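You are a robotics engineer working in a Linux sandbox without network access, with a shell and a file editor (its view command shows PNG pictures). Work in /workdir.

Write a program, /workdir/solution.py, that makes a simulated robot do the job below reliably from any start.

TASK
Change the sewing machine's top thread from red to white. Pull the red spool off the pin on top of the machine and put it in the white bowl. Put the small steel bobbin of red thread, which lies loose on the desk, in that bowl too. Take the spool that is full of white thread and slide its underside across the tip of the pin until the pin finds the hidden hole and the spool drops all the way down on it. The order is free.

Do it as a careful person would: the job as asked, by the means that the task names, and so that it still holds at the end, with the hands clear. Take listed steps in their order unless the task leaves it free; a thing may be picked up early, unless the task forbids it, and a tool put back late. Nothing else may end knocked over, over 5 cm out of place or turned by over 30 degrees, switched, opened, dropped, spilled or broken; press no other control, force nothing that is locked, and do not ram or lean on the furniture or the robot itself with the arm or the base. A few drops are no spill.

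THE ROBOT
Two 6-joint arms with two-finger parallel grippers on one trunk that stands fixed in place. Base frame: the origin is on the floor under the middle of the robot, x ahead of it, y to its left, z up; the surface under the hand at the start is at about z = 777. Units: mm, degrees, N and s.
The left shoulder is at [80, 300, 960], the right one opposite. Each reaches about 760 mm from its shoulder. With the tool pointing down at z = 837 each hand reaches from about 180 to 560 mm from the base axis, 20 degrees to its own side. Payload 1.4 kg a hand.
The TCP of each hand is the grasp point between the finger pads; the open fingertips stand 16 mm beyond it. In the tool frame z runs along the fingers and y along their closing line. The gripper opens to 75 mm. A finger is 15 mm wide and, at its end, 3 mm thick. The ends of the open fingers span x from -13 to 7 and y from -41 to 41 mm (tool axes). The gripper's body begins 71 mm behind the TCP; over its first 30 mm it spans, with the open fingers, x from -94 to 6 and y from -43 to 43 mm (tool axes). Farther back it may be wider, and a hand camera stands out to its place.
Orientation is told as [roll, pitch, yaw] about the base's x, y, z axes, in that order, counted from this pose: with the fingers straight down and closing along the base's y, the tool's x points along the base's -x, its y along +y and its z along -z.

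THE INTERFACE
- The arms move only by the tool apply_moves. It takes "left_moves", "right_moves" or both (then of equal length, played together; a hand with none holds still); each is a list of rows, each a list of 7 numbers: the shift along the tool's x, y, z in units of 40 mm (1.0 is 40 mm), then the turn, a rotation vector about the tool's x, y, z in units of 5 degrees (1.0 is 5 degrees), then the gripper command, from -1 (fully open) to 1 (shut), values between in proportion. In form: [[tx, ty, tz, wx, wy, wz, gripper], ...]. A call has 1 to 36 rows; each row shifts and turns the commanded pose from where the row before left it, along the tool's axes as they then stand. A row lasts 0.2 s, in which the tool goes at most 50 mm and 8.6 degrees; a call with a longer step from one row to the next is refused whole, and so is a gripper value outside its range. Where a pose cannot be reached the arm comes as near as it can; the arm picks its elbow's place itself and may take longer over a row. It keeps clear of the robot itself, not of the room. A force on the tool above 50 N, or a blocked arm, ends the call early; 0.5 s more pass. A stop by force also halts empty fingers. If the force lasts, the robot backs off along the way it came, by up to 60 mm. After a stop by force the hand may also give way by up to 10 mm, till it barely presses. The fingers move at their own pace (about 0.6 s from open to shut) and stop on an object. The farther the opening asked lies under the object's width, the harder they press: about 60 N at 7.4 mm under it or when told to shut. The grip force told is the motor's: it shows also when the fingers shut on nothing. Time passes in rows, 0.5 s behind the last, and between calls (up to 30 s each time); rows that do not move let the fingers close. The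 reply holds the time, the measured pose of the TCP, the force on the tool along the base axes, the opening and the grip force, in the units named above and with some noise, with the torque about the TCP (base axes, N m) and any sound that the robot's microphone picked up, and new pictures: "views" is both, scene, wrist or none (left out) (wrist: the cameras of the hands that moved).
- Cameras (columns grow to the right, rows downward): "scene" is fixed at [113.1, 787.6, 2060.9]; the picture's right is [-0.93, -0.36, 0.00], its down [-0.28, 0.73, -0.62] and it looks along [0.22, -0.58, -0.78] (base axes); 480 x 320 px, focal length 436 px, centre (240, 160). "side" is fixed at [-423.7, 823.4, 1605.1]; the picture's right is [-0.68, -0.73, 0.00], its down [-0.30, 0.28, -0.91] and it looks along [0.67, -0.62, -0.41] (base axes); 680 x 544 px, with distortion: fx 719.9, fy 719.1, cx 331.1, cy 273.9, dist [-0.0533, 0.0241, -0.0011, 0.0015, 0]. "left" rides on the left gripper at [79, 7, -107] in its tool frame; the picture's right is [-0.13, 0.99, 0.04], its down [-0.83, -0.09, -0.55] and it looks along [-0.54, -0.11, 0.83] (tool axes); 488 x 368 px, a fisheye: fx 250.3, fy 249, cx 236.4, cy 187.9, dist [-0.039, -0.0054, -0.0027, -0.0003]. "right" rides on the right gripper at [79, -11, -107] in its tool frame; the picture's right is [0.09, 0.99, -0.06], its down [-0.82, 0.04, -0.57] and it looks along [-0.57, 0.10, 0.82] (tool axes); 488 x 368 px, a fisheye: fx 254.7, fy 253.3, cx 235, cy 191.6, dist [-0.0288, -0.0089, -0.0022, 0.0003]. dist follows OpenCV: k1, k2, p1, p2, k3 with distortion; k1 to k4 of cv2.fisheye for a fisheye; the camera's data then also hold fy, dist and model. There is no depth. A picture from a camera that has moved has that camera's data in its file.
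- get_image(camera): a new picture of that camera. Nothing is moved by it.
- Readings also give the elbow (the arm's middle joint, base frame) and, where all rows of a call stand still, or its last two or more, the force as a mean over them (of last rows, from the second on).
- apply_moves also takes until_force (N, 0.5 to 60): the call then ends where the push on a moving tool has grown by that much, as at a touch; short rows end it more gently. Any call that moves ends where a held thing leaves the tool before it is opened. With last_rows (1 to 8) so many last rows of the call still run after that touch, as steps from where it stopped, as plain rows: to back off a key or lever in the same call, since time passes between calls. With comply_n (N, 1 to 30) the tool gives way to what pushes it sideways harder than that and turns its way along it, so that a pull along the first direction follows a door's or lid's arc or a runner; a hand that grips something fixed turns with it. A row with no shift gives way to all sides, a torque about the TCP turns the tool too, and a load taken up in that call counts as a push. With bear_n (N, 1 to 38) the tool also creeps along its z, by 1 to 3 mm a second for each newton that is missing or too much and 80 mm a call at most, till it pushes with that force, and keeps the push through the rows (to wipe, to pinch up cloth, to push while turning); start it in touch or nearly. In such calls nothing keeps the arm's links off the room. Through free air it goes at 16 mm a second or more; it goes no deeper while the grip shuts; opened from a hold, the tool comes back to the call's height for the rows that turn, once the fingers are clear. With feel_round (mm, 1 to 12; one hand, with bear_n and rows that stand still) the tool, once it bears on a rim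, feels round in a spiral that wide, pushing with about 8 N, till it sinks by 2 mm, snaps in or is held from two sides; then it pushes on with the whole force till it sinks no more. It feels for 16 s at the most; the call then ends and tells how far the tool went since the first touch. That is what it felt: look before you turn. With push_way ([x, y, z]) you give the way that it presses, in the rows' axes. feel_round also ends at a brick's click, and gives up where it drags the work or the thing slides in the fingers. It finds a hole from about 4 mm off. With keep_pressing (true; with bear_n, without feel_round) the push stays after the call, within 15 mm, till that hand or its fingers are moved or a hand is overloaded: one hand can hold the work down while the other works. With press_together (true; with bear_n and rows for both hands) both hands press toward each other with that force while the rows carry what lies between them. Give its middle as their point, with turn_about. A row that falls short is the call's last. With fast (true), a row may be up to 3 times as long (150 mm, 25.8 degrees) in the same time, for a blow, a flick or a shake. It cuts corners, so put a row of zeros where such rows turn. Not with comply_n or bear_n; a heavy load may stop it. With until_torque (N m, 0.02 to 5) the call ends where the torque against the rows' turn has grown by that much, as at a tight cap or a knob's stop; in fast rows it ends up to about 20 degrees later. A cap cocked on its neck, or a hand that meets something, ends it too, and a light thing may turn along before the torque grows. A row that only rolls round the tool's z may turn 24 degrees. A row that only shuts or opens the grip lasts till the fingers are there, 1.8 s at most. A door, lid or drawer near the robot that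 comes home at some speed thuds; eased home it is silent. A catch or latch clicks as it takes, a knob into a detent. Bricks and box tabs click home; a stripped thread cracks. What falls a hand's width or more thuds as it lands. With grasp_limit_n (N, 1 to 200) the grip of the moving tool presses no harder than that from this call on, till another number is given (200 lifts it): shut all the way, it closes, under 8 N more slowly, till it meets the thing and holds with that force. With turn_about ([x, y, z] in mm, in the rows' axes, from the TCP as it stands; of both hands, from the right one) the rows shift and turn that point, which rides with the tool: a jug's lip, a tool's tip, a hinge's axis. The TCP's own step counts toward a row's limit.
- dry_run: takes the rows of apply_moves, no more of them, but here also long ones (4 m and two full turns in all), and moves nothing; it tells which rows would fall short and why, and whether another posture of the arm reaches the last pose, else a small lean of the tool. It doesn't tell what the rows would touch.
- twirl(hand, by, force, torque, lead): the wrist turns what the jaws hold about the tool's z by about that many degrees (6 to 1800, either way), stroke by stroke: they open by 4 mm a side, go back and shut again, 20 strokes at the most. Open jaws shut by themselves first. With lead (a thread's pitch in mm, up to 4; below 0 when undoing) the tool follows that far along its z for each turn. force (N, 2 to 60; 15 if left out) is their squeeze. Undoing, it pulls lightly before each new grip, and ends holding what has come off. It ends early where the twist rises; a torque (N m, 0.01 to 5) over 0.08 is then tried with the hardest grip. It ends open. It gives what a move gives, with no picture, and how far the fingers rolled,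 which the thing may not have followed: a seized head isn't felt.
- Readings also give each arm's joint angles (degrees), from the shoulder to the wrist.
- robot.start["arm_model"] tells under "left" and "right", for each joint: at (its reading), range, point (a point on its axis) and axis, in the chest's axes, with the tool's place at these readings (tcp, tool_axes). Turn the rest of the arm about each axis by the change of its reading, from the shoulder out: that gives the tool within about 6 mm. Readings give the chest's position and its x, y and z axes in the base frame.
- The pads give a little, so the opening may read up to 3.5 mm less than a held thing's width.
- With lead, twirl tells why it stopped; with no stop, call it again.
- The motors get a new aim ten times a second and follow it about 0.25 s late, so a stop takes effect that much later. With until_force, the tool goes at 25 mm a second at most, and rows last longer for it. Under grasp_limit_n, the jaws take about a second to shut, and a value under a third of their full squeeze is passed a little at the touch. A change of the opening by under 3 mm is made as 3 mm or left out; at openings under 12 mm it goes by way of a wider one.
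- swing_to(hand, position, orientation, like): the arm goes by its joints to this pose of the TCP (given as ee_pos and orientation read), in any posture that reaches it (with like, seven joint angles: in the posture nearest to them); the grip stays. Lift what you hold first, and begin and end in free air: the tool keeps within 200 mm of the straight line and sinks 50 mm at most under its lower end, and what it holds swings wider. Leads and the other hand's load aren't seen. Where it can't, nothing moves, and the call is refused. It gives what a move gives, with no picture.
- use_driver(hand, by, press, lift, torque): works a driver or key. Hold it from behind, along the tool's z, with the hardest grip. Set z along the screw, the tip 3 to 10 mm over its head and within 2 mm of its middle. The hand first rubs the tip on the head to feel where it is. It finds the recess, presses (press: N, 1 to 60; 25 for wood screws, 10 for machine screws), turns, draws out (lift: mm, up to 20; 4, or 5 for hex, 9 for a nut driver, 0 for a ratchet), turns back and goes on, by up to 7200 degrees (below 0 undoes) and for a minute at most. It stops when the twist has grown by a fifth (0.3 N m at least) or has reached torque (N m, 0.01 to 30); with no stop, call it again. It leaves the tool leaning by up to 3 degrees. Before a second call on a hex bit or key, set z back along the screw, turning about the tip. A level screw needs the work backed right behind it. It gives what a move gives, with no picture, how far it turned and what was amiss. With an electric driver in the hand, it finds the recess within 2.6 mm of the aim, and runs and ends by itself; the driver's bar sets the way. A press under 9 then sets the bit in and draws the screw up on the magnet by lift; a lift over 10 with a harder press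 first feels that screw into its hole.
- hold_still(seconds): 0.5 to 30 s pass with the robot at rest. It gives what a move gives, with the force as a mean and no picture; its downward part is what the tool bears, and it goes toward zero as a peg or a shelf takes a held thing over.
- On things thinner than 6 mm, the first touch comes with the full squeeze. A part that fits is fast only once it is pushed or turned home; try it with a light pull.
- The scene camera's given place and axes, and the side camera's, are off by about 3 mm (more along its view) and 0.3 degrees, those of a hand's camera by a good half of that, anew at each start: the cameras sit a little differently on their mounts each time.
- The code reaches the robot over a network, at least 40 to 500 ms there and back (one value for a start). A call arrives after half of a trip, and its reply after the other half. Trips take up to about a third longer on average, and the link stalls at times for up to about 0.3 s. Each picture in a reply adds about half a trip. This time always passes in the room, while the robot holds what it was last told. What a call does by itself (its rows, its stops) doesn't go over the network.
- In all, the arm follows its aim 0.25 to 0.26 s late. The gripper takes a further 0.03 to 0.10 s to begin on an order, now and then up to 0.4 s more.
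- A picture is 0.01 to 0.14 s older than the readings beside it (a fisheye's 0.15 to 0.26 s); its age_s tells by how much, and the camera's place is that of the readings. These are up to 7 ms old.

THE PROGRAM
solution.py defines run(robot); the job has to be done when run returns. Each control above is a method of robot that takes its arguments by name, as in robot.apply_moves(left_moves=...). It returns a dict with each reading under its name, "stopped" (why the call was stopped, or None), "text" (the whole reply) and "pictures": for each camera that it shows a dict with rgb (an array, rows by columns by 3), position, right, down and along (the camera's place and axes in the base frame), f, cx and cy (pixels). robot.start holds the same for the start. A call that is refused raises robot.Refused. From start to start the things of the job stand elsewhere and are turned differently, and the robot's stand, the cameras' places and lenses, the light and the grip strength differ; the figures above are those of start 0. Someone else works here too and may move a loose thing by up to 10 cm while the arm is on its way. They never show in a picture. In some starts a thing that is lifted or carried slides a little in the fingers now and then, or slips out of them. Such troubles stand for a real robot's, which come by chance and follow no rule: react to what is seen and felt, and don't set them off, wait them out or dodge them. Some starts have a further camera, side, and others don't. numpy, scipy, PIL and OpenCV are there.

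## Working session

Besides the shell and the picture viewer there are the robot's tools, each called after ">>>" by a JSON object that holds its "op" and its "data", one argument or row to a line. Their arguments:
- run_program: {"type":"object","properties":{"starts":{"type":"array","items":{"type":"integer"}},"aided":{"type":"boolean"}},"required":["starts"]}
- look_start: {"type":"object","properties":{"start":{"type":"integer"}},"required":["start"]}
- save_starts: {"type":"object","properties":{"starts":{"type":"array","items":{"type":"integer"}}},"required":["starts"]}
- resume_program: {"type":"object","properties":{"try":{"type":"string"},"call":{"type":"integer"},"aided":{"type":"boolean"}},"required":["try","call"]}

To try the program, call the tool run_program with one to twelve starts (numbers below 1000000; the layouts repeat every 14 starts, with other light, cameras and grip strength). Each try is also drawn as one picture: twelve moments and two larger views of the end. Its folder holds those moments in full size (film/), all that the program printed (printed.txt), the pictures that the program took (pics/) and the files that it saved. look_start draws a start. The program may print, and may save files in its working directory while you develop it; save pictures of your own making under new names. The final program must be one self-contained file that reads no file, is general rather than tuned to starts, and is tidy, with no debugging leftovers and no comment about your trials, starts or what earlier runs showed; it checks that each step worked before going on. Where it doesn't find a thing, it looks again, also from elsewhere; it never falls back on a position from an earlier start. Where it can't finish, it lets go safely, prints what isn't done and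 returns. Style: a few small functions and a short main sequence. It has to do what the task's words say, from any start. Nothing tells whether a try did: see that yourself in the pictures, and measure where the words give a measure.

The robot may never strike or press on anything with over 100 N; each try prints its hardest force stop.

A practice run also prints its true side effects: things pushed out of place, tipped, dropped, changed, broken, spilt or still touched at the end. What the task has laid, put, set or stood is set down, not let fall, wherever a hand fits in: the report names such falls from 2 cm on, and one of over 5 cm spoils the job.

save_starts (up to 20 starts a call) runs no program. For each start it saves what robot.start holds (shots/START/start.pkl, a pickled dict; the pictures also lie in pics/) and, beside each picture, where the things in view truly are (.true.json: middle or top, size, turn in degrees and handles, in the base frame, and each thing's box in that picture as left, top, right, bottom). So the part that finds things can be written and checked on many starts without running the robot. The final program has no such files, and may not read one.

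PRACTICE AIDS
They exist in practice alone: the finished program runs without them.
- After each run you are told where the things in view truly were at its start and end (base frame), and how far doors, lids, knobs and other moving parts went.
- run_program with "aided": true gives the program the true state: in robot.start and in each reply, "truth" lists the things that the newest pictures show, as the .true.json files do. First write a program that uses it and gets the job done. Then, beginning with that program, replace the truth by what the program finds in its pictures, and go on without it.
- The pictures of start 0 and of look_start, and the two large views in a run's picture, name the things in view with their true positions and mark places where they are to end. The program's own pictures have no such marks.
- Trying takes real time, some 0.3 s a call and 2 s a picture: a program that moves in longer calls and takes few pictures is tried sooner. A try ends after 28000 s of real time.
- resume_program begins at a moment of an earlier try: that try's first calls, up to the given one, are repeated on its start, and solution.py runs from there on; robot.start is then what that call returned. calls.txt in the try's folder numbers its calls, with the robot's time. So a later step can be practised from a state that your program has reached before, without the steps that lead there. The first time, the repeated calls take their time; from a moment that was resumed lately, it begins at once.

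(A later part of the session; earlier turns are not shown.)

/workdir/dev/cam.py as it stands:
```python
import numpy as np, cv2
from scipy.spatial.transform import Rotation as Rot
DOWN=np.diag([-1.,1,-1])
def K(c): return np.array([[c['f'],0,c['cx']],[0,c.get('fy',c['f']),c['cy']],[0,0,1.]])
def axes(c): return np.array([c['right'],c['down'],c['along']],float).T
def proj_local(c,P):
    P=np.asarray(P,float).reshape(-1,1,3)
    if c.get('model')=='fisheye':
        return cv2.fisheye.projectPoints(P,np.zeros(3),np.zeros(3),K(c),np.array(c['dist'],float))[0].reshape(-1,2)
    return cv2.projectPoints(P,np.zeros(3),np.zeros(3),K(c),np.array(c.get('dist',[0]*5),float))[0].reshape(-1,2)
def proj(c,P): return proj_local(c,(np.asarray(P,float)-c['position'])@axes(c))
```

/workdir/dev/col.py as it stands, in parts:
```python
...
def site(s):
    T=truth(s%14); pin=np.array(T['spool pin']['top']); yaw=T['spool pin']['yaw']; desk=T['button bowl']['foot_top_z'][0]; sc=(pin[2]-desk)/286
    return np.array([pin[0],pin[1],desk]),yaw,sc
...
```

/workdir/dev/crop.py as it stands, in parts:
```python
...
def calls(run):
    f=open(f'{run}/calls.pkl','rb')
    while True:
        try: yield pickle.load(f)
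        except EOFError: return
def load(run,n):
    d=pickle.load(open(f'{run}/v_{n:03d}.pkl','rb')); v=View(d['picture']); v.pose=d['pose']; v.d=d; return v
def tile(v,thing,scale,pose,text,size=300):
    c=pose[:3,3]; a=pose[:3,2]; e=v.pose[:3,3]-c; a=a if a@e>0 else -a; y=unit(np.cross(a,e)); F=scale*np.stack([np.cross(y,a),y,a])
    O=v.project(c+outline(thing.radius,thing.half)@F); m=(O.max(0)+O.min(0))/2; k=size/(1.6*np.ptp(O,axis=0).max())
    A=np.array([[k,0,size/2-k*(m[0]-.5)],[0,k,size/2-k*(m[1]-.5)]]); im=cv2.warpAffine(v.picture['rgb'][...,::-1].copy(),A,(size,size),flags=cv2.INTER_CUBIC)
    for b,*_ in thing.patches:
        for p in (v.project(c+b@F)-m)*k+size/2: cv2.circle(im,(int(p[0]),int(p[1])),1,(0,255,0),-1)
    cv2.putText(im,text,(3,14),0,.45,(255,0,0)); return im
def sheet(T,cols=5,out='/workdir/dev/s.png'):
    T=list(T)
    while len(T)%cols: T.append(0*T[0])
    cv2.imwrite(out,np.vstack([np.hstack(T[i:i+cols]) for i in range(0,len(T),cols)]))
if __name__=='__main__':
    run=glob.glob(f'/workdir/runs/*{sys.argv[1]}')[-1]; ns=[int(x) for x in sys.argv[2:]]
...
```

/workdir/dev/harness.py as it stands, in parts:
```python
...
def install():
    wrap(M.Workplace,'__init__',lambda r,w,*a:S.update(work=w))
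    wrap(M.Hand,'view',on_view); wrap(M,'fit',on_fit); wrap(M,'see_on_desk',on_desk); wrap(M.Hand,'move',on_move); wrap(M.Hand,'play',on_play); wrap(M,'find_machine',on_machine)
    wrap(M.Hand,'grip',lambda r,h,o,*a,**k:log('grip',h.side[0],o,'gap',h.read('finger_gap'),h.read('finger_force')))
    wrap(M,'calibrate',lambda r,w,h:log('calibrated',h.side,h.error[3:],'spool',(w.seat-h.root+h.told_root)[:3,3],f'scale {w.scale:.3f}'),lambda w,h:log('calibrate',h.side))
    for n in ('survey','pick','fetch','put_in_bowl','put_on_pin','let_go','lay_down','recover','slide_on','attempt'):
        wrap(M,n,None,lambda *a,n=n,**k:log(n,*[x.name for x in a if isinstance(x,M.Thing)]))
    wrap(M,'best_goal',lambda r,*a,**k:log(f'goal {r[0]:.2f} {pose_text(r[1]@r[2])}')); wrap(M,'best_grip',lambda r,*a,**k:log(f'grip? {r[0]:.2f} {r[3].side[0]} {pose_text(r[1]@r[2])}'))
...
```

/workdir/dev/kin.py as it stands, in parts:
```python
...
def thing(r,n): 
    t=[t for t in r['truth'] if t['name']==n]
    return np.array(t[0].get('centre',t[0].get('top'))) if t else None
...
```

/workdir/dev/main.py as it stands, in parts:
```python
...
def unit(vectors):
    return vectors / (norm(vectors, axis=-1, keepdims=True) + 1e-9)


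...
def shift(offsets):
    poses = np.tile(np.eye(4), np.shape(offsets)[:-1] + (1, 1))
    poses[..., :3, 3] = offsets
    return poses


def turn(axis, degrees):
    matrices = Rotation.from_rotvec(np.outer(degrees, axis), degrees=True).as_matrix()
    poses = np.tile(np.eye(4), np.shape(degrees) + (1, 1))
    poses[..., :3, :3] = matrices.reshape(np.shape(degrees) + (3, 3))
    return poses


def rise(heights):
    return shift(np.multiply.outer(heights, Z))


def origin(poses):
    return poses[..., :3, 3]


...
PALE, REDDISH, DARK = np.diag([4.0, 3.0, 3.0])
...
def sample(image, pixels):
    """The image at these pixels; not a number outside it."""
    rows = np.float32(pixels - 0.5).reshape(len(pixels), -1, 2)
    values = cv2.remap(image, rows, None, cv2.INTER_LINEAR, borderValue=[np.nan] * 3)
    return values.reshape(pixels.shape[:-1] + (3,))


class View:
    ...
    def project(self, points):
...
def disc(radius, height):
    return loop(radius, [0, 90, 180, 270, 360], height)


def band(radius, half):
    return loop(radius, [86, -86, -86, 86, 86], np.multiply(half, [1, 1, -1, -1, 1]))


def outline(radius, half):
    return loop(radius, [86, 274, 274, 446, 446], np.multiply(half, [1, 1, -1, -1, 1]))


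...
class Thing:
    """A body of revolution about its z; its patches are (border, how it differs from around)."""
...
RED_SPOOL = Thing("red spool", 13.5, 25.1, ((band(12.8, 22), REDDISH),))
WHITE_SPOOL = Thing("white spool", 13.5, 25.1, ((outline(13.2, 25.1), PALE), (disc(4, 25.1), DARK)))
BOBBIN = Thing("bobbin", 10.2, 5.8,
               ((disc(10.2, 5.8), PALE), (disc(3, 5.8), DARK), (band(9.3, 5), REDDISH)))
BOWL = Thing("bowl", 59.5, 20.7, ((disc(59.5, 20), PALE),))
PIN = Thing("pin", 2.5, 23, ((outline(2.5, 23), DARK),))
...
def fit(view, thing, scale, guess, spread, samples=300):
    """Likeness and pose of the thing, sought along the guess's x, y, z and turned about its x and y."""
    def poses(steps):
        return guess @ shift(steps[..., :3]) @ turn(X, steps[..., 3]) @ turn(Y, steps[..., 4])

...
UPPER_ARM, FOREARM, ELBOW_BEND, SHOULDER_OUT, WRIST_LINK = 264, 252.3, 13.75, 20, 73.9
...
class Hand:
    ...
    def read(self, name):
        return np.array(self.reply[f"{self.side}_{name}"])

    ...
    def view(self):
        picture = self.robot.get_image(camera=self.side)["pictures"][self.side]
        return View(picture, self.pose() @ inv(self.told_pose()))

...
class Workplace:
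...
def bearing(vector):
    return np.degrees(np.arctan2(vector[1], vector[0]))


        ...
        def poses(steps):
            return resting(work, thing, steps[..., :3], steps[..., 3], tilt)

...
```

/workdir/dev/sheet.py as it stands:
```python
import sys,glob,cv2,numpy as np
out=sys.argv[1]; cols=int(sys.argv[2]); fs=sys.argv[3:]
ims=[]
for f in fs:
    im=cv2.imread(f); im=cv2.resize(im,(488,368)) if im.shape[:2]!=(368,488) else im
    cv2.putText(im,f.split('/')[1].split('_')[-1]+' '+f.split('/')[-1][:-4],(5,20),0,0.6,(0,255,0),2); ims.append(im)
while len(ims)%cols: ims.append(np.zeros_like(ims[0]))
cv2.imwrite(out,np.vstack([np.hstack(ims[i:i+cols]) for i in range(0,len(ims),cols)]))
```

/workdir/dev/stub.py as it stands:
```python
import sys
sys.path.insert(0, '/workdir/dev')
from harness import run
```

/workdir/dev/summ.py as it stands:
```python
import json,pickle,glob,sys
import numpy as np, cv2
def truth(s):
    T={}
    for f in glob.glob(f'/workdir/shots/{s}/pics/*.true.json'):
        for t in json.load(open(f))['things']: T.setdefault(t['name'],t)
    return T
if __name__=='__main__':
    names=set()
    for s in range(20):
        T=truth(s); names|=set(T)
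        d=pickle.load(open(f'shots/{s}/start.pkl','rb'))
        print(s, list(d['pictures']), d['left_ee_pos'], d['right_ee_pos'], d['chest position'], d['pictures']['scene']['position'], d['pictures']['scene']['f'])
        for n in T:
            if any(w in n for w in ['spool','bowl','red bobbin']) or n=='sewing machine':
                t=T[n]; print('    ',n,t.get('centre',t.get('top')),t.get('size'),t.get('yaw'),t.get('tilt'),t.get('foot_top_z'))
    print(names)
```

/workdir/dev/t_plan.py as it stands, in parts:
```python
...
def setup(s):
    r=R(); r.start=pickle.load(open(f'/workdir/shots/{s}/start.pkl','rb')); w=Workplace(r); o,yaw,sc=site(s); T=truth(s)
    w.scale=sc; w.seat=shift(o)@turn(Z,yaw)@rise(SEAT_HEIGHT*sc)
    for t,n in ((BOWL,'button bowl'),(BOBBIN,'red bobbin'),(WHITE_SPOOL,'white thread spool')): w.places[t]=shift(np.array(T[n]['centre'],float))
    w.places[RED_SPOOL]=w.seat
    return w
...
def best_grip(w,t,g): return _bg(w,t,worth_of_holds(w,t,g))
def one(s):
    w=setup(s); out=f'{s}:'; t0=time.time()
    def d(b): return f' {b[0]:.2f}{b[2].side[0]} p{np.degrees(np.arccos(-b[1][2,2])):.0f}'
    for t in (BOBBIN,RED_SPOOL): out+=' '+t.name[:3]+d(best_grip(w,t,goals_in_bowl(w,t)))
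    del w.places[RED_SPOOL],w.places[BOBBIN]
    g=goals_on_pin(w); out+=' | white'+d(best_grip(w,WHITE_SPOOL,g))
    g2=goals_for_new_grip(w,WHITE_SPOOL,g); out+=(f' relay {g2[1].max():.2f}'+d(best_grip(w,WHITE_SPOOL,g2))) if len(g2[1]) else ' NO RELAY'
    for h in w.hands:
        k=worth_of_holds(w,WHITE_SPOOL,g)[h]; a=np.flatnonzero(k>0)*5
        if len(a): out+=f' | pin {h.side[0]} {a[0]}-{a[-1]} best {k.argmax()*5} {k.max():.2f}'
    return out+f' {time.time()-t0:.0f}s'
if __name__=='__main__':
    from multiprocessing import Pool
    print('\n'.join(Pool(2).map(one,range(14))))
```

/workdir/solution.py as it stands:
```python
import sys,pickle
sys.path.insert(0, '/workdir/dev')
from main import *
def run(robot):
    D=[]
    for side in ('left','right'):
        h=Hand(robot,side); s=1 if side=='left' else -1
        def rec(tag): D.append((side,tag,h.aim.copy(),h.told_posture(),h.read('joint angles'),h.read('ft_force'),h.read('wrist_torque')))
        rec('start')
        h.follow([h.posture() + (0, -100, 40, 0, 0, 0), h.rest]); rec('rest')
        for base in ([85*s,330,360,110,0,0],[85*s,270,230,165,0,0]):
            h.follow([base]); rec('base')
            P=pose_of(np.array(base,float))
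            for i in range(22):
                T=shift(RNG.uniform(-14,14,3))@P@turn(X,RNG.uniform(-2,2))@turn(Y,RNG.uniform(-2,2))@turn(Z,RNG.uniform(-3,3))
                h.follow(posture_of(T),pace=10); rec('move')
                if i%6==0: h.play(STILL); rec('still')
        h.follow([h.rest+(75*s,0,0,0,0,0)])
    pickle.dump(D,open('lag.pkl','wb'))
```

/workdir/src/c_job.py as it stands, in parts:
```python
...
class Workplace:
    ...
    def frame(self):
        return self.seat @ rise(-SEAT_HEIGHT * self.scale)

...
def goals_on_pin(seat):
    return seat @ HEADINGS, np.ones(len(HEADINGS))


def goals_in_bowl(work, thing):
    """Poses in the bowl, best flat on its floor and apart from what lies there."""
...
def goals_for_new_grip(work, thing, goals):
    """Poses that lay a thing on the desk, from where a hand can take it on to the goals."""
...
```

>>> {"op": "run_program", "data": {
  "starts": [13,1],
  "aided": true
}}

```text
start 13: the program ran to its end; ended at 195 s after 112 calls; force stops 0; side effects: none; picture: runs/017_start13/film.png
truly, at the start (base frame, mm): red thread spool middle [762.0, -191.0, 1121.0], turned -7.0 degrees; button bowl middle [604.0, -430.0, 813.0], turned 46.0 degrees; red bobbin middle [552.0, -130.0, 797.0], turned 111.0 degrees; white thread spool middle [625.0, -77.0, 817.0], turned 94.0 degrees; spool pin top [762.0, -191.0, 1094.0], turned -7.0 degrees; soft tape measure middle [513.0, 224.0, 791.0], its own corners [[428.0, -570.0, 791.0], [615.0, 1017.0, 791.0], [598.0, 1019.0, 791.0], [411.0, -568.0, 791.0]], 100% lying open; stitch length dial middle [669.0, -188.0, 934.0], turned to -20.0 degrees (shut -60.0, open 60.0); speed slider middle [657.0, -158.0, 838.0], slid to 0.0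 (shut 0.0, open 43.0); blue test strip middle [677.0, 346.0, 791.0], its own corners [[589.0, 300.0, 791.0], [760.0, 295.0, 791.0], [764.0, 390.0, 791.0], [594.0, 395.0, 791.0]], 100% lying open; stitch pattern dial middle [669.0, -188.0, 1016.0], turned to -35.0 degrees (shut -35.0, open 35.0); hand wheel middle [741.0, -284.0, 1033.0], turned to 0.0 degrees (shut 0.0, open 360.0); bobbin cover middle [713.0, 88.0, 868.0], slid to 0.0 (shut 0.0, open 34.0); start button middle [722.0, 89.0, 972.0], slid to -0.0 (shut 0.0, open 3.0); reverse button middle [722.0, 89.0, 1014.0], slid to -0.0 (shut 0.0, open 3.0); sewing machine middle [767.0, -63.0, 969.0], turned -97.0 degrees
truly, at the end (base frame, mm): red thread spool middle [762.0, -191.0, 1121.0], turned -7.0 degrees; button bowl middle [604.0, -430.0, 813.0], turned 46.0 degrees; red bobbin middle [552.0, -130.0, 797.0], turned 111.0 degrees; white thread spool middle [625.0, -77.0, 817.0], turned 94.0 degrees; spool pin top [762.0, -191.0, 1094.0], turned -7.0 degrees
truly, parts that move: stitch length dial turns from -60 (shut) to 60 (open) degrees: -20 at the start, -20 to -20 on the way, -20 at the end; speed slider slides from 0 (shut) to 43 (open) mm: 0 at the start, 0 to 0 on the way, 0 at the end; stitch pattern dial turns from -35 (shut) to 35 (open) degrees: -35 at the start, -35 to -35 on the way, -35 at the end; hand wheel turns from 0 (shut) to 360 (open) degrees: 0 at the start, 0 to 0 on the way, 0 at the end; bobbin cover slides from 0 (shut) to 34 (open) mm: 0 at the start, 0 to 0 on the way, 0 at the end; start button slides from 0 (shut) to 3 (open) mm: -0 at the start, -0 to -0 on the way, -0 at the end; reverse button slides from 0 (shut) to 3 (open) mm: -0 at the start, -0 to -0 on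 the way, -0 at the end

start 1: the program ran to its end; ended at 173 s after 112 calls; force stops 0; side effects: none; picture: runs/017_start1/film.png
truly, at the start (base frame, mm): red thread spool middle [636.0, -1.0, 1031.0], turned -3.0 degrees; button bowl middle [439.0, -257.0, 749.0], turned -74.0 degrees; red bobbin middle [486.0, 80.0, 734.0], turned 24.0 degrees; white thread spool middle [517.0, 265.0, 753.0], turned 44.0 degrees; spool pin top [636.0, -1.0, 1006.0], turned -3.0 degrees; soft tape measure middle [383.0, 363.0, 729.0], its own corners [[354.0, -368.0, 729.0], [427.0, 1093.0, 729.0], [411.0, 1094.0, 729.0], [338.0, -367.0, 729.0]], 100% lying open; start button middle [582.0, 252.0, 894.0], slid to -0.0 (shut 0.0, open 3.0); bobbin cover middle [573.0, 251.0, 799.0], slid to 0.0 (shut 0.0, open 31.0); needle bar middle [642.0, 246.0, 864.0], slid to 0.1 (shut 0.0, open 27.0); presser foot middle [655.0, 247.0, 831.0], slid to 7.8 (shut 0.0, open 8.0); blue test strip middle [524.0, 484.0, 729.0], its own corners [[447.0, 436.0, 729.0], [603.0, 443.0, 729.0], [601.0, 530.0, 729.0], [445.0, 523.0, 729.0]], 100% lying open; presser foot lever middle [654.0, 173.0, 897.0], turned to 38.0 degrees (shut 0.0, open 38.0); sewing machine middle [632.0, 116.0, 892.0], turned -93.0 degrees; hand wheel middle [622.0, -87.0, 951.0], turned to 0.0 degrees (shut 0.0, open 360.0); speed slider middle [538.0, 23.0, 772.0], slid to 0.0 (shut 0.0, open 39.0); stitch length dial middle [551.0, -4.0, 860.0], turned to -20.0 degrees (shut -60.0, open 60.0)
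truly, at the end (base frame, mm): red thread spool middle [636.0, -1.0, 1031.0], turned -3.0 degrees; button bowl middle [439.0, -257.0, 749.0], turned -74.0 degrees; red bobbin middle [486.0, 80.0, 734.0], turned 24.0 degrees; white thread spool middle [517.0, 265.0, 753.0], turned 44.0 degrees; spool pin top [636.0, -1.0, 1006.0], turned -3.0 degrees
truly, parts that move: start button slides from 0 (shut) to 3 (open) mm: -0 at the start, -0 to -0 on the way, -0 at the end; bobbin cover slides from 0 (shut) to 31 (open) mm: 0 at the start, 0 to 0 on the way, 0 at the end; needle bar slides from 0 (shut) to 27 (open) mm: 0.1 at the start, 0.1 to 0.1 on the way, 0.1 at the end; presser foot slides from 0 (shut) to 8 (open) mm: 7.8 at the start, 7.8 to 7.8 on the way, 7.8 at the end; presser foot lever turns from 0 (shut) to 38 (open) degrees: 38 at the start, 38 to 38 on the way, 38 at the end; hand wheel turns from 0 (shut) to 360 (open) degrees: 0 at the start, 0 to 0 on the way, 0 at the end; speed slider slides from 0 (shut) to 39 (open) mm: 0 at the start, 0 to 0 on the way, 0 at the end; stitch length dial turns from -60 (shut) to 60 (open) degrees: -20 at the start, -20 to -20 on the way, -20 at the end
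```

```bash
cd /workdir && cp dev/stub.py solution.py && cat > dev/t_lag.py <<'E'
import sys,pickle; sys.path.insert(0,'/workdir/dev')
from main import *
np.set_printoptions(precision=2,suppress=True,linewidth=200)
def J(p):
    az,out,up,dip,sw,ro=p.T; w=up+1j*out
    c=(UPPER_ARM**2+abs(w)**2-FOREARM**2)/(2*UPPER_ARM*abs(w)); e=UPPER_ARM*np.exp(1j*(np.angle(w)-np.arccos(c)))
    a=np.angle(e,deg=True); f=np.angle(w-e,deg=True)
    return np.c_[az,a,f-a,dip-f,sw,ro]
for st in (13,1):
    D=pickle.load(open(f'/workdir/runs/017_start{st}/lag.pkl','rb'))
    C=J(np.array([d[2] for d in D])); Q=J(np.array([d[3] for d in D])); tag=np.array([d[1] for d in D]); F=np.array([d[5] for d in D])
    L=C-Q; dQ=np.vstack([np.zeros(6),np.diff(Q,axis=0)])
    print(st,'creep',abs(dQ[tag=='still']).max(0))
    for b in np.flatnonzero(tag=='base'):
        sl=slice(b+1,b+27); 
        hi=np.array([np.median(L[sl][dQ[sl,j]>.15,j]) for j in range(6)]); lo=np.array([np.median(L[sl][dQ[sl,j]<-.15,j]) for j in range(6)])
        sd=np.array([np.std(np.r_[L[sl][dQ[sl,j]>.15,j]-hi[j],L[sl][dQ[sl,j]<-.15,j]-lo[j]]) for j in range(6)])
        print(D[b][0][0],'c',(hi+lo)/2,'d',(hi-lo)/2,'sd',sd)
E
python3 dev/t_lag.py
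```

```text
13 creep [0.06 0.1  0.29 0.17 0.14 0.1 ]
l c [-0.    0.06 -0.41  0.04  0.11 -0.04] d [0.21 0.72 0.58 0.51 0.37 0.29] sd [0.08 0.27 0.51 0.43 0.21 0.12]
l c [ 0.03  0.12 -0.21 -0.09  0.1   0.05] d [0.16 0.45 0.39 0.28 0.35 0.31] sd [0.14 0.22 0.28 0.21 0.2  0.17]
r c [ 0.06 -0.23  0.19 -0.32  0.05  0.05] d [0.24 0.64 0.3  0.26 0.36 0.34] sd [0.13 0.36 0.49 0.4  0.17 0.17]
r c [ 0.07 -0.06 -0.05 -0.05 -0.03  0.02] d [0.27 0.57 0.43 0.18 0.32 0.31] sd [0.1  0.13 0.19 0.19 0.16 0.11]
1 creep [0.04 0.69 1.38 1.3  0.31 0.05]
l c [ 0.11 -0.01 -0.18  0.04  0.15 -0.01] d [0.22 0.73 0.69 0.51 0.28 0.26] sd [0.07 0.3  0.59 0.41 0.18 0.11]
l c [ 0.08  0.1  -0.29  0.01  0.19  0.02] d [0.14 0.59 0.58 0.36 0.31 0.24] sd [0.1  0.17 0.27 0.19 0.14 0.11]
r c [ 0.05 -0.02 -0.23  0.11  0.03  0.05] d [0.19 0.77 0.64 0.52 0.26 0.32] sd [0.07 0.25 0.48 0.36 0.15 0.1 ]
r c [-0.01  0.01 -0.26 -0.02  0.05  0.07] d [0.17 0.41 0.34 0.31 0.31 0.23] sd [0.12 0.16 0.23 0.23 0.14 0.17]
```

```bash
cd /workdir && cat >> dev/t_lag.py <<'E'
b=np.flatnonzero(tag=='base')[2]
for i in range(b,b+24): print(tag[i][:2],'dC',(C[i]-C[i-1])[:4],'dQ',dQ[i,:4],'L',L[i,:4],F[i])
E
python3 dev/t_lag.py | tail -24 | sed 's/  */ /g'
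```

```text
ba dC [-75. 40.25 -40.85 -19.4 ] dQ [-74.69 39.32 -40.51 -19.61] L [-0.11 0.62 -0.44 -0.48] [ 0.6 2.5 -1. ]
mo dC [-0.85 0.33 -0.43 -0.27] dQ [-0.73 0.53 -0.82 -0.04] L [-0.23 0.42 -0.04 -0.71] [ 0.3 6.1 -4.6]
st dC [0. 0. 0. 0.] dQ [ 0.03 -0. 0. -0. ] L [-0.27 0.42 -0.04 -0.7 ] [-0.1 5.5 -4.8]
mo dC [ 1.94 -3.04 5.75 -1.05] dQ [ 1.44 -1.67 5.14 -1.34] L [ 0.23 -0.96 0.57 -0.41] [-0.3 -2.6 2.1]
mo dC [ 0.78 6.58 -14.83 7. ] dQ [ 0.75 5.42 -14.53 6.5 ] L [0.26 0.2 0.27 0.08] [-1.2 7. -5.4]
mo dC [-0.14 -2.54 5.65 -3.96] dQ [-0.06 -1.61 5.74 -3.55] L [ 0.17 -0.73 0.18 -0.33] [ 0.8 -9.4 7. ]
mo dC [-2.21 1.77 0.05 -1.1 ] dQ [-1.9 0.25 0.01 -1.13] L [-0.13 0.78 0.23 -0.31] [ 0.9 -0.6 1.8]
mo dC [ 0.71 -4.59 7.99 -2.58] dQ [ 0.33 -2.84 7.68 -2.17] L [ 0.25 -0.96 0.54 -0.72] [-0.3 -5.4 3.5]
mo dC [ 1.45 -0.42 1.6 -1.62] dQ [ 1.37 -0.58 1.62 -1.55] L [ 0.33 -0.81 0.52 -0.79] [ 0.8 -5.9 3.8]
st dC [0. 0. 0. 0.] dQ [ 0. -0.01 0.04 -0.03] L [ 0.33 -0.79 0.47 -0.76] [ 0.3 -5.9 4.1]
mo dC [-1.62 -0.08 -5.21 3.68] dQ [-1.24 -0.63 -3.73 2.18] L [-0.04 -0.24 -1.01 0.73] [-0.4 2.6 -5.3]
mo dC [ 0.43 4.48 -5.85 3.59] dQ [ 0.2 3.49 -6.09 3.69] L [ 0.19 0.75 -0.76 0.63] [-1. 8.9 -7.3]
mo dC [-1.33 -3.46 4.74 -0.58] dQ [-1.09 -2.31 4.39 -0.25] L [-0.04 -0.4 -0.41 0.3 ] [ 1.5 -9.8 7.7]
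mo dC [ 1.9 0.56 3.97 -6.67] dQ [ 1.76 -0.11 3.22 -5.69] L [ 0.1 0.27 0.33 -0.67] [ 0. -1.8 3. ]
mo dC [-0.49 1.76 -4.23 1.66] dQ [-0.25 0.96 -2.35 0.21] L [-0.14 1.07 -1.54 0.77] [ 0.4 5.7 -3.8]
mo dC [ 0.51 -4.86 9.63 -5.36] dQ [ 0.18 -3.38 8.3 -4.64] L [ 0.2 -0.41 -0.22 0.04] [ 1.1 -8.5 6.3]
st dC [0. 0. 0. 0.] dQ [ 0.04 0.1 -0.16 0.16] L [ 0.16 -0.51 -0.06 -0.11] [-0.1 -4.7 4.3]
mo dC [-0.94 1.7 -6.01 5.24] dQ [-0.7 0.19 -4.71 3.96] L [-0.08 1. -1.35 1.17] [ 0.9 5.1 -4.5]
mo dC [-1.09 0.06 -3.67 5. ] dQ [-0.89 0.39 -4.07 5.27] L [-0.29 0.67 -0.95 0.89] [-0.7 5.8 -4.3]
mo dC [ 0.31 3.41 -2.58 -1.84] dQ [ 0.01 3.21 -2.53 -0.92] L [ 0.01 0.86 -1. -0.02] [-1.4 6.4 -6.6]
mo dC [ 1.82 -4.23 8.96 -5.81] dQ [ 1.57 -2.61 7.56 -5.11] L [ 0.25 -0.76 0.4 -0.72] [-0.5 -5.8 3.3]
mo dC [ -1.53 8.26 -17.71 10.98] dQ [ -1.11 6.97 -16.75 9.81] L [-0.17 0.52 -0.56 0.45] [ 0.4 1.5 -1.3]
mo dC [ -0.15 -9.28 17.94 -10.14] dQ [-0.11 -7.88 16.52 -8.88] L [-0.2 -0.88 0.86 -0.81] [ 1. -9.4 6.9]
st dC [0. 0. 0. 0.] dQ [-0.03 0.07 -0.08 0.1 ] L [-0.18 -0.96 0.93 -0.91] [ 0.4 -5.8 3.8]
```

```bash
cd /workdir
cat > dev/t_hold.py <<'E'
import sys,pickle,glob; sys.path.insert(0,'/workdir/dev')
import main as M
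from crop import *
np.set_printoptions(precision=1,suppress=True,linewidth=200)
SETS={'016_start0':(37,38),'016_start1':(41,42,47,51),'016_start2':(30,31,36,40),'016_start9':(98,99),'016_start12':(33,34,37),'016_start13':(40,41),'012_start3':(33,34)}
def cases():
    for r,ns in SETS.items():
        run='/workdir/runs/'+r
        c=[c for c in calls(run) if c[0]=='fit' and c[2]=='white spool' and c[1]==ns[0]-1][0]
        inhand=inv(load(run,c[1]).d['tool'])@c[4]
        for n in ns: v=load(run,n); yield r,n,v,v.d['tool']@inhand
def local(v,s=8):
    q=(v.rgb+20)/cv2.GaussianBlur(v.rgb+20,(0,0),s); r,g,b=cv2.split(np.float32(q)); v.layers=cv2.merge([b-r,r-g,-(r+g+b)/3])
def mk(cap,k=.7):
    def likeness(view, thing, scale, poses):
        to_eye, axes = origin(view.pose - poses), poses[:, :3, 2]
        axes = np.where(np.sum(axes * to_eye, 1, keepdims=True) < 0, -axes, axes)
        across = unit(np.cross(axes, to_eye))
        frames = scale * np.stack([np.cross(across, axes), across, axes], 1)
        total, weights = 0, 1e-9
        for border, contrast in thing.patches:
            pixels = view.project(origin(poses)[:, None] + border @ frames)
            middle, step = (pixels[:, 1:] + pixels[:, :-1]) / 2, np.diff(pixels, axis=1)
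            inward, length = unit(step[..., ::-1] * [1, -1]), norm(step, axis=-1) + 1e-9
            change = sample(view.layers, middle + 1.3 * inward) - sample(view.layers, middle - 1.3 * inward)
            edge = np.nan_to_num(np.maximum(change @ contrast, 0) + cap*np.tanh(3 * abs(change[..., 2])/cap))
            weight = np.sqrt(np.maximum(-np.sum(np.sum(middle * inward, -1) * length, 1), 0))
            total = total + weight * np.average(edge / (edge + k), 1, length)
            weights = weights + weight
        return total / weights
    return likeness
def line(h,r=13,w=.7): return band(r,w)+(0,0,h)
if __name__=='__main__':
    M.likeness=mk(5)
    W=Thing('w',13.5,25.1,((outline(13.0,25.1),PALE*.5),(line(21.8),DARK*2),(line(-21.8),DARK*2)))
    T=[]
    for r,n,v,g in cases():
        local(v); s=v.d['scale']; seat=v.d['seat']; t=v.d['truth']
        m,p=M.fit(v,W,s,g,[8,4,20,4,15],3000)
        gp=shift(origin(seat))@turn(Z,bearing(origin(seat-v.pose))-90)@rise(-2.1*s)
        mp,pp=M.fit(v,PIN,s,gp,[6,6,6,0,8],2000)
        R=gp[:3,:3]; true=np.subtract(t['white thread spool']['centre'],t['spool pin']['top'])
        e1=(origin(p-gp)+23*s*Z-true)@R; e2=(origin(p-pp)+23*s*Z-true)@R; e0=(origin(g-gp)+23*s*Z-true)@R
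        print(r[4:],n,f'{m:.2f} {mp:.2f} nominal',e0,'seat',e1,'pin',e2,'tilt',np.degrees(np.arccos([g[2,2],p[2,2]])),t['white thread spool'].get('tilt',0))
        T.append(tile(v,W,s,p,f'{r[4:]} {n}',220))
    sheet(T,7)
E
python3 dev/t_hold.py | sed 's/  */ /g'
```

```text
start0 37 0.55 0.66 nominal [-1.1 -5.5 -1. ] seat [ 0.1 -2.2 0.7] pin [ 0.1 -2.2 -3.8] tilt [6.2 9.9] 7
start0 38 0.55 0.67 nominal [-0.8 -5.4 -0.7] seat [ 0.5 -0.9 1.4] pin [ 0.7 -1.3 0.9] tilt [5.1 9.1] 6
start1 41 0.46 0.62 nominal [ 4.6 -4.3 7.1] seat [ 3.1 -2.6 1.6] pin [-0.2 -1.6 -2.6] tilt [ 2.7 11.2] 9
start1 42 0.48 0.62 nominal [ 1.2 -5.2 6. ] seat [-0.2 -3.2 1.1] pin [-0.2 -4. -3.6] tilt [1. 9.9] 7
start1 47 0.46 0.46 nominal [ 3.2 -7. 8.2] seat [ 1.4 -7.4 1.1] pin [ 0.9 -8.7 -4.9] tilt [11. 16.1] 18
start1 51 0.45 0.64 nominal [ 1.5 -6.2 9.7] seat [ 0.8 -7.8 2.7] pin [-0.1 -5.1 -2.2] tilt [1.1 4.9] 7
start2 30 0.45 0.63 nominal [-2.7 2. 3.7] seat [-2.6 7.9 3.6] pin [-0. 6.3 2.5] tilt [ 8.3 10.2] 7
start2 31 0.47 0.66 nominal [0.3 2.2 3.9] seat [0.1 4.9 1.8] pin [-0.3 7.8 -1.4] tilt [5.9 4.5] 5
start2 36 0.45 0.66 nominal [0.2 1.1 4.5] seat [0.3 7. 5.3] pin [0.3 9.4 1.8] tilt [15.1 16.6] 14
start2 40 0.47 0.66 nominal [0.4 3.7 3.9] seat [0.3 5. 1.5] pin [-0.5 7.2 -0.8] tilt [8.6 2.1] 3
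start9 98 0.51 0.70 nominal [-0.4 0.6 3.5] seat [-0.9 -0.4 -0.4] pin [-0.4 0.4 -3.1] tilt [7.1 8.3] 171
start9 99 0.50 0.70 nominal [ 0.3 -0.1 3.8] seat [0.4 1.5 3.5] pin [-0.7 2. -0.7] tilt [ 8.1 13.3] 170
start12 33 0.49 0.65 nominal [ 2.7 -9.2 3.1] seat [ 2.6 -2.3 1.5] pin [ 0.4 -4.3 -3. ] tilt [7.9 9.5] 9
start12 34 0.48 0.64 nominal [ 1.1 -9.5 2.9] seat [ 0.3 -2.4 1.3] pin [ 0.3 -1.6 1.4] tilt [7.6 9.4] 9
start12 37 0.50 0.65 nominal [ 3.3 -8.8 2.2] seat [ 2.6 -1.5 1. ] pin [-0.1 -2.9 -3.3] tilt [6.3 8.1] 7
start13 40 0.52 0.66 nominal [ 1.2 2.1 -0.7] seat [-0.7 0. 1.3] pin [-0.2 -0.5 -0.7] tilt [8.8 8.8] 8
start13 41 0.52 0.68 nominal [ 2.5 -0.2 -0.7] seat [1.3 1.5 4.9] pin [-1.3 2.7 3.3] tilt [ 8.2 12.4] 8
start3 33 0.48 0.55 nominal [-1.5 0.7 2.3] seat [-3.8 1. 2.5] pin [-0.4 -2. -1.3] tilt [15.6 12.6] 15
start3 34 0.45 0.58 nominal [ 0.1 -0.2 3.8] seat [-1.9 0.8 -0.1] pin [ 0. -0.1 0.5] tilt [7.5 3.9] 7
```

View /workdir/dev/s.png

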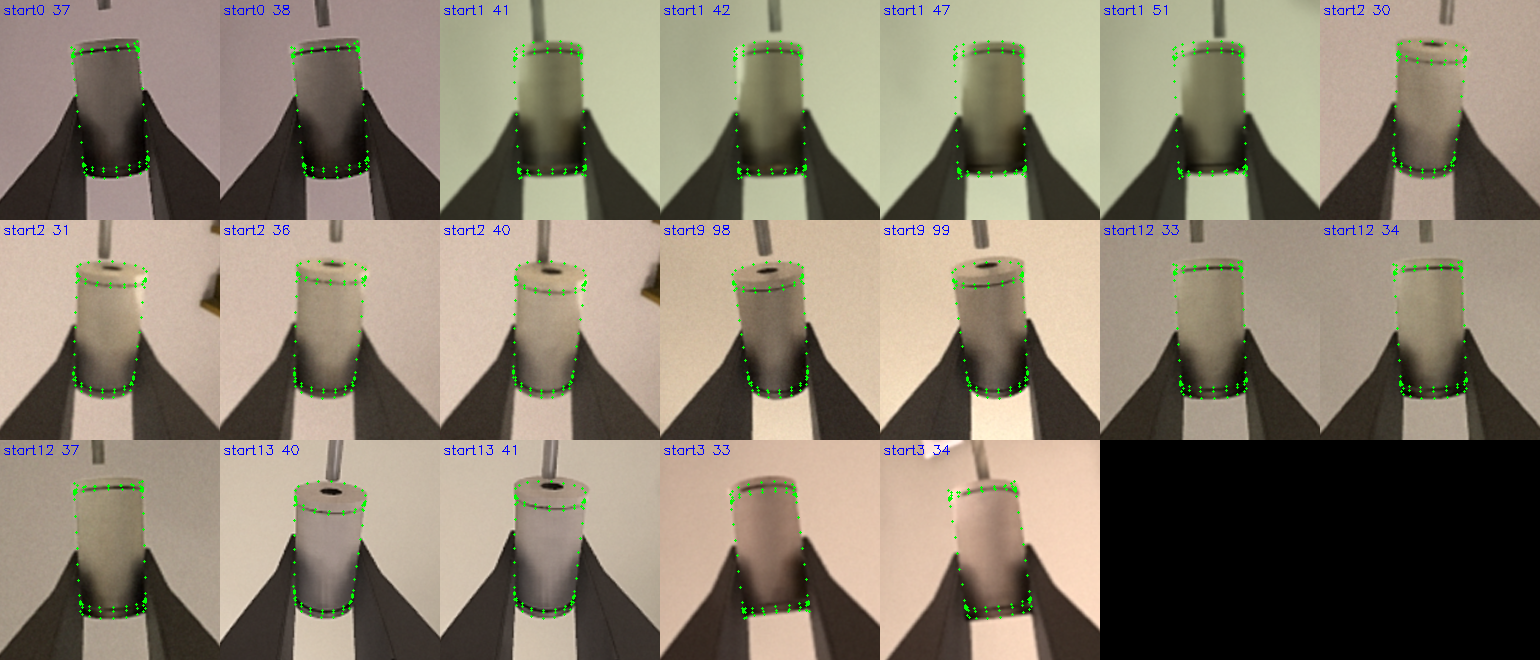

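```bash
cd /workdir && cat > /tmp/b.py <<'E'
import sys; sys.path.insert(0,'/workdir/dev')
from t_hold import *
from col import site
M.likeness=mk(5,1.5)
W=Thing('w',13.5,25.1,((outline(13.0,25.1),PALE*.5),(line(21.8),DARK*2),(line(-21.8),DARK*2),(disc(4,25.1),DARK)))
mx=M.maximise; M.maximise=lambda s,g,sp,n: mx(s,g,sp,n,100)
last=None
for r,n,v,g in cases():
    local(v); s=v.d['scale']; seat=v.d['seat']; t=v.d['truth']
    if r!=last: print(r,f'scale {s:.3f} true {site(int(r[9:]))[2]:.3f}',t['white thread spool']['size'],t['red thread spool']['size'],[l for l in open(f'runs/{r}/log.txt') if 'calibrated '+v.d['side'] in l][0][18:-12]); last=r
    m,p=M.fit(v,W,s,g,[12,4,20,4,20],3000)
    gp=shift(origin(seat))@turn(Z,bearing(origin(seat-v.pose))-90)@rise(-2.1*s)
    R=gp[:3,:3]; true=np.subtract(t['white thread spool']['centre'],t['spool pin']['top'])
    q=inv(g)@p
    print(' ',n,f'{m:.2f}',origin(q),f'turn {np.degrees(np.arctan2(q[0,2],q[2,2])):.1f} dist {norm(origin(p-v.pose)):.1f} err',(origin(p-gp)+23*s*Z-true)@R,f'tilt {np.degrees(np.arccos(p[2,2])):.0f}',t['white thread spool'].get('tilt',0))
E
python3 /tmp/b.py | sed 's/  */ /g'
```

```text
016_start0 scale 1.038 true 1.035 [28.0, 28.0, 52.0] [28.0, 28.0, 52.0] left [ 2.1 -1.6 0.2] spool [ 605.1 22.5 1103.3] 
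 37 0.39 [ 3.94 -1.39 1.29] turn -3.9 dist 139.8 err [ 0.15 -1.7 0.71] tilt 10 7
 38 0.39 [ 4.58 -1.64 1.71] turn -4.0 dist 140.6 err [ 0.57 -0.88 1.39] tilt 9 6
016_start1 scale 0.973 true 0.972 [26.0, 26.0, 49.0] [26.0, 26.0, 49.0] left [ 2.4 1.3 -1.3] spool [ 625.8 -4.8 1033.3] 
 41 0.32 [ 1.33 1.27 -5.5 ] turn -8.9 dist 136.9 err [ 3.22 -2.82 1.66] tilt 11 9
 42 0.32 [ 1.73 1.33 -4.9 ] turn -9.2 dist 137.0 err [-0.16 -3.47 1.18] tilt 10 7
 47 0.31 [-1.52 1.76 -6.98] turn -5.2 dist 134.0 err [ 1.44 -7.29 1.08] tilt 16 18
 51 0.30 [-1.41 1.08 -7.09] turn -4.6 dist 134.0 err [ 0.54 -7.64 2.59] tilt 5 7
016_start2 scale 1.076 true 1.070 [29.0, 29.0, 54.0] [29.0, 29.0, 54.0] right [-1. 1.2 2.8] spool [ 704.9 -449.6 1143.3] 
 30 0.32 [ 2.37 0.31 -3.04] turn 1.6 dist 140.8 err [-2.76 4.85 1.02] tilt 7 7
 31 0.33 [ 2.35 0.33 -2.44] turn 1.4 dist 141.1 err [0.08 4.83 1.71] tilt 4 5
 36 0.31 [ 5.79 0.44 -0.88] turn -1.4 dist 144.3 err [0.2 6.91 5.17] tilt 16 14
 40 0.33 [ 0.66 0.05 -2.71] turn 6.8 dist 139.2 err [0.32 4.8 1.31] tilt 2 3
016_start9 scale 1.048 true 1.042 [28.0, 28.0, 52.0] [28.0, 28.0, 52.0] left [-1.9 1.8 0.3] spool [ 752.1 290.5 1112.7] 
 98 0.37 [-1.49 0.62 -3.74] turn -1.1 dist 132.9 err [-0.9 -0.5 -0.43] tilt 8 171
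 99 0.36 [-1.96 0.31 -3.43] turn -1.1 dist 133.0 err [ 0.29 -1.61 0.1 ] tilt 9 170
016_start12 scale 1.075 true 1.066 [29.0, 29.0, 54.0] [29.0, 29.0, 54.0] left [ 2.7 -0.6 -1.6] spool [ 586.7 565.9 1138.5] 
 33 0.35 [ 6.5 -0.19 -2.56] turn -1.2 dist 142.1 err [ 2.55 -2.41 1.45] tilt 9 9
 34 0.34 [ 6.84 0.47 -2.57] turn -1.6 dist 142.0 err [ 0.29 -2.39 1.29] tilt 9 9
 37 0.36 [ 7.15 0.28 -2.02] turn -1.8 dist 142.2 err [ 2.61 -1.47 1. ] tilt 8 7
016_start13 scale 1.063 true 1.059 [29.0, 29.0, 53.0] [29.0, 29.0, 53.0] right [ 2.3 2.6 -0. ] spool [ 753.6 -200.1 1127.2] 
 40 0.38 [-1.98 1.63 2.24] turn -0.0 dist 134.7 err [-0.68 -0.08 1.22] tilt 9 8
 41 0.38 [-1.48 0.99 2.07] turn -0.3 dist 135.3 err [ 1.35 -1.89 1.09] tilt 9 8
012_start3 scale 0.929 true 0.927 [25.0, 25.0, 46.0] [25.0, 25.0, 46.0] left [ 0.3 -0.4 -1.9] spool [533.1 -65.4 988.2] 
 33 0.32 [ 1.47 1.91 -0.16] turn 3.3 dist 138.6 err [-3.8 1.33 2.58] tilt 12 15
 34 0.32 [-3.58 3.41 -1.33] turn 4.3 dist 133.4 err [-1.71 -4.64 1.96] tilt 3 7
```

```bash
cd /workdir
awk '/put_in_bowl/{f=1} f' runs/016_start9/log.txt | grep "bowl 0\|goal\|fit\|TROUBLE\|desk.*bobbin" | sed 's/  */ /g' | cut -c1-100 | sed -n 3,32p
```

```text
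 78 desk v14 bobbin 0.76 [618. 79.3 798.4] tilt 0 hd -15 off [-1.4 1.1] dz 1.5
 87 fit v15 bobbin 0.60 off [ 1.1 -0.4 -1.9] turn -1.8 dist 148
 87 goal 0.01 [744.5 64.7 855.7] tilt 68 hd -18
 87 goal 0.01 [744.5 64.7 855.7] tilt 68 hd -18
 92 desk v16 bowl 0.55 [797.3 50.9 815.5] tilt 0 hd -13 off [6. 2.3] dz 3.1
 92 goal 0.02 [750.4 66.8 854.8] tilt 68 hd -18
 94 desk v17 bowl 0.57 [794.3 50.6 816.5] tilt 0 hd 7 off [-3. -0.3] dz 4.0
 94 goal 0.02 [747.4 66.6 855.7] tilt 68 hd -18
 97 desk v18 bowl 0.50 [806.3 49.1 814.3] tilt 0 hd 7 off [12. -1.6] dz 1.8
 97 goal 0.01 [751.4 67.5 859.8] tilt 68 hd -18
 100 desk v19 bowl 0.53 [797.3 51.3 815.8] tilt 0 hd -11 off [-9. 2.2] dz 3.4
 100 goal 0.02 [750.4 67.1 855.1] tilt 68 hd -18
 103 desk v20 bowl 0.53 [797.3 50.1 815.5] tilt 0 hd 15 off [ 0. -1.2] dz 3.0
 103 goal 0.02 [750.4 66. 854.7] tilt 68 hd -18
 107 desk v21 bowl 0.46 [925.8 37.3 811.7] tilt 0 hd -6 off [128.5 -12.8] dz -0.7
 107 TROUBLE put_in_bowl the bowl is no longer there
 118 desk v22 bowl 0.59 [799.2 44.8 816.5] tilt 0 hd 15 off [ 4. 113.6] dz 4.0
 118 desk v23 bowl 0.45 [791.4 56.3 816.1] tilt 0 hd 14 off [130. -49.6] dz 3.6
 118 desk v24 bowl 0.26 [642.5 303.5 886.8] tilt 0 hd -4 off [114.9 23. ] dz 74.3
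 118 desk v25 bowl 0.30 [300.5 537.1 814.1] tilt 0 hd -3 off [-93.2 81.9] dz 1.6
 118 goal 0.01 [744.4 63.6 862. ] tilt 68 hd -18
 118 goal 0.01 [744.4 63.6 862. ] tilt 68 hd -18
 126 desk v26 bowl 0.64 [793.2 43.6 816.5] tilt 0 hd -8 off [-6. -1.2] dz 4.0
 126 goal 0.02 [746.4 59.9 855.7] tilt 68 hd -19
 128 desk v27 bowl 0.62 [793.2 45.4 816.5] tilt 0 hd -15 off [0. 1.9] dz 4.0
 128 goal 0.02 [746.4 61.7 855.7] tilt 68 hd -19
 130 desk v28 bowl 0.52 [808.2 47.3 815. ] tilt 0 hd -15 off [15. 1.9] dz 2.5
 130 goal 0.00 [753.3 65.8 860.6] tilt 68 hd -18
 134 desk v29 bowl 0.52 [799.2 51.3 815.9] tilt 0 hd -15 off [-9. 4.] dz 3.4
 134 goal 0.02 [752.2 67.1 855.2] tilt 68 hd -18
```

```bash
cd /workdir && python3 dev/sheet.py dev/s.png 3 runs/016_start9/o_0{16,18,21}.png
```

```text
(no output)
```

View /workdir/dev/s.png

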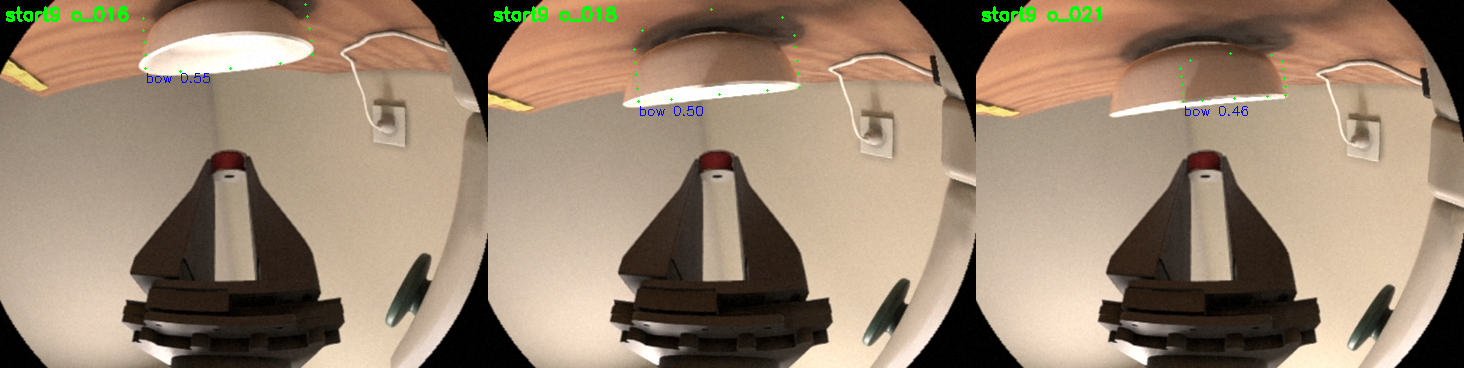

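```bash
cd /workdir && python3 - <<'E'
s=open('dev/t_plan.py').read()
s=s[:s.index('def one')]+'''def one(s):
    w=setup(s); out=f'{s}({s%14}):'; low=1
    def d(b): return f' {b[0]:.2f}{b[3].side[0]} p{np.degrees(np.arccos(-(b[1]@b[2])[2,2])):.0f}'
    out+=f' bowl {min(norm(origin(w.places[BOWL]-h.root)[:2]) for h in w.hands):.0f} z{w.frame[2,3]:.0f} pin {min(norm(origin(w.seat-h.root)[:2]) for h in w.hands):.0f}'
    for t in (BOBBIN,RED_SPOOL):
        b=best_grip(w,t,goals_in_bowl(w,t)); out+=' '+t.name[:3]+d(b); low=min(low,b[0])
    del w.places[RED_SPOOL],w.places[BOBBIN]
    g=goals_on_pin(w.seat); b=best_grip(w,WHITE_SPOOL,g); out+=' | white'+d(b); m=b[0]
    if m<.2:
        g2=goals_for_new_grip(w,WHITE_SPOOL,g)
        if len(g2[1]): b=best_grip(w,WHITE_SPOOL,g2); m=max(m,b[0]); out+=' relay'+d(b)
    return min(low,m),out
if __name__=='__main__':
    from multiprocessing import Pool
    R_=Pool(2).map(one,range(int(sys.argv[1])))
    for m,o in sorted(R_)[:int(sys.argv[2])]: print(o)
'''
open('dev/t_plan.py','w').write(s)
E
time OMP_NUM_THREADS=1 python3 dev/t_plan.py 100 22
```

```text
65(9): bowl 774 z788 pin 684 bob 0.02l p30 red 0.02l p80 | white 0.00l p0 relay 0.41l p50
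79(9): bowl 774 z788 pin 684 bob 0.02l p30 red 0.02l p80 | white 0.00l p0 relay 0.42l p50
23(9): bowl 774 z788 pin 684 bob 0.02l p30 red 0.02l p80 | white 0.00l p0 relay 0.39l p50
37(9): bowl 774 z788 pin 684 bob 0.02l p30 red 0.02l p80 | white 0.00l p0 relay 0.38l p50
9(9): bowl 774 z788 pin 684 bob 0.02l p30 red 0.02l p80 | white 0.00l p0 relay 0.42l p50
51(9): bowl 774 z788 pin 684 bob 0.02l p30 red 0.02l p80 | white 0.00l p0 relay 0.41l p50
93(9): bowl 774 z788 pin 684 bob 0.02l p30 red 0.02l p80 | white 0.00l p0 relay 0.42l p50
13(13): bowl 559 z791 pin 710 bob 0.94r p25 red 0.27r p85 | white 0.00l p0 relay 0.17r p50
27(13): bowl 559 z791 pin 710 bob 0.94r p25 red 0.28r p85 | white 0.00l p0 relay 0.17r p50
41(13): bowl 559 z791 pin 710 bob 0.94r p25 red 0.30r p85 | white 0.00l p0 relay 0.18r p50
83(13): bowl 559 z791 pin 710 bob 0.94r p25 red 0.31r p85 | white 0.00l p0 relay 0.19r p50
97(13): bowl 559 z791 pin 710 bob 0.94r p25 red 0.32r p85 | white 0.00l p0 relay 0.20r p50
55(13): bowl 559 z791 pin 710 bob 0.94r p25 red 0.32r p85 | white 0.00l p0 relay 0.20r p50
69(13): bowl 559 z791 pin 710 bob 0.95r p25 red 0.32r p85 | white 0.00l p0 relay 0.20r p50
18(4): bowl 451 z802 pin 555 bob 0.91r p30 red 0.63r p60 | white 0.21r p55
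4(4): bowl 451 z802 pin 555 bob 0.91r p30 red 0.63r p60 | white 0.25r p55
46(4): bowl 451 z802 pin 555 bob 0.91r p30 red 0.63r p60 | white 0.26r p55
74(4): bowl 451 z802 pin 555 bob 0.91r p30 red 0.63r p60 | white 0.30r p55
32(4): bowl 451 z802 pin 555 bob 0.91r p30 red 0.63r p60 | white 0.32r p55
60(4): bowl 451 z802 pin 555 bob 0.91r p30 red 0.63r p60 | white 0.32r p55
44(2): bowl 374 z808 pin 660 bob 1.03r p20 red 0.61r p80 | white 0.00l p0 relay 0.34r p50
86(2): bowl 374 z808 pin 660 bob 1.03r p20 red 0.61r p80 | white 0.00l p0 relay 0.34r p50
real	4m38.315s
user	8m39.249s
sys	0m10.158s
```

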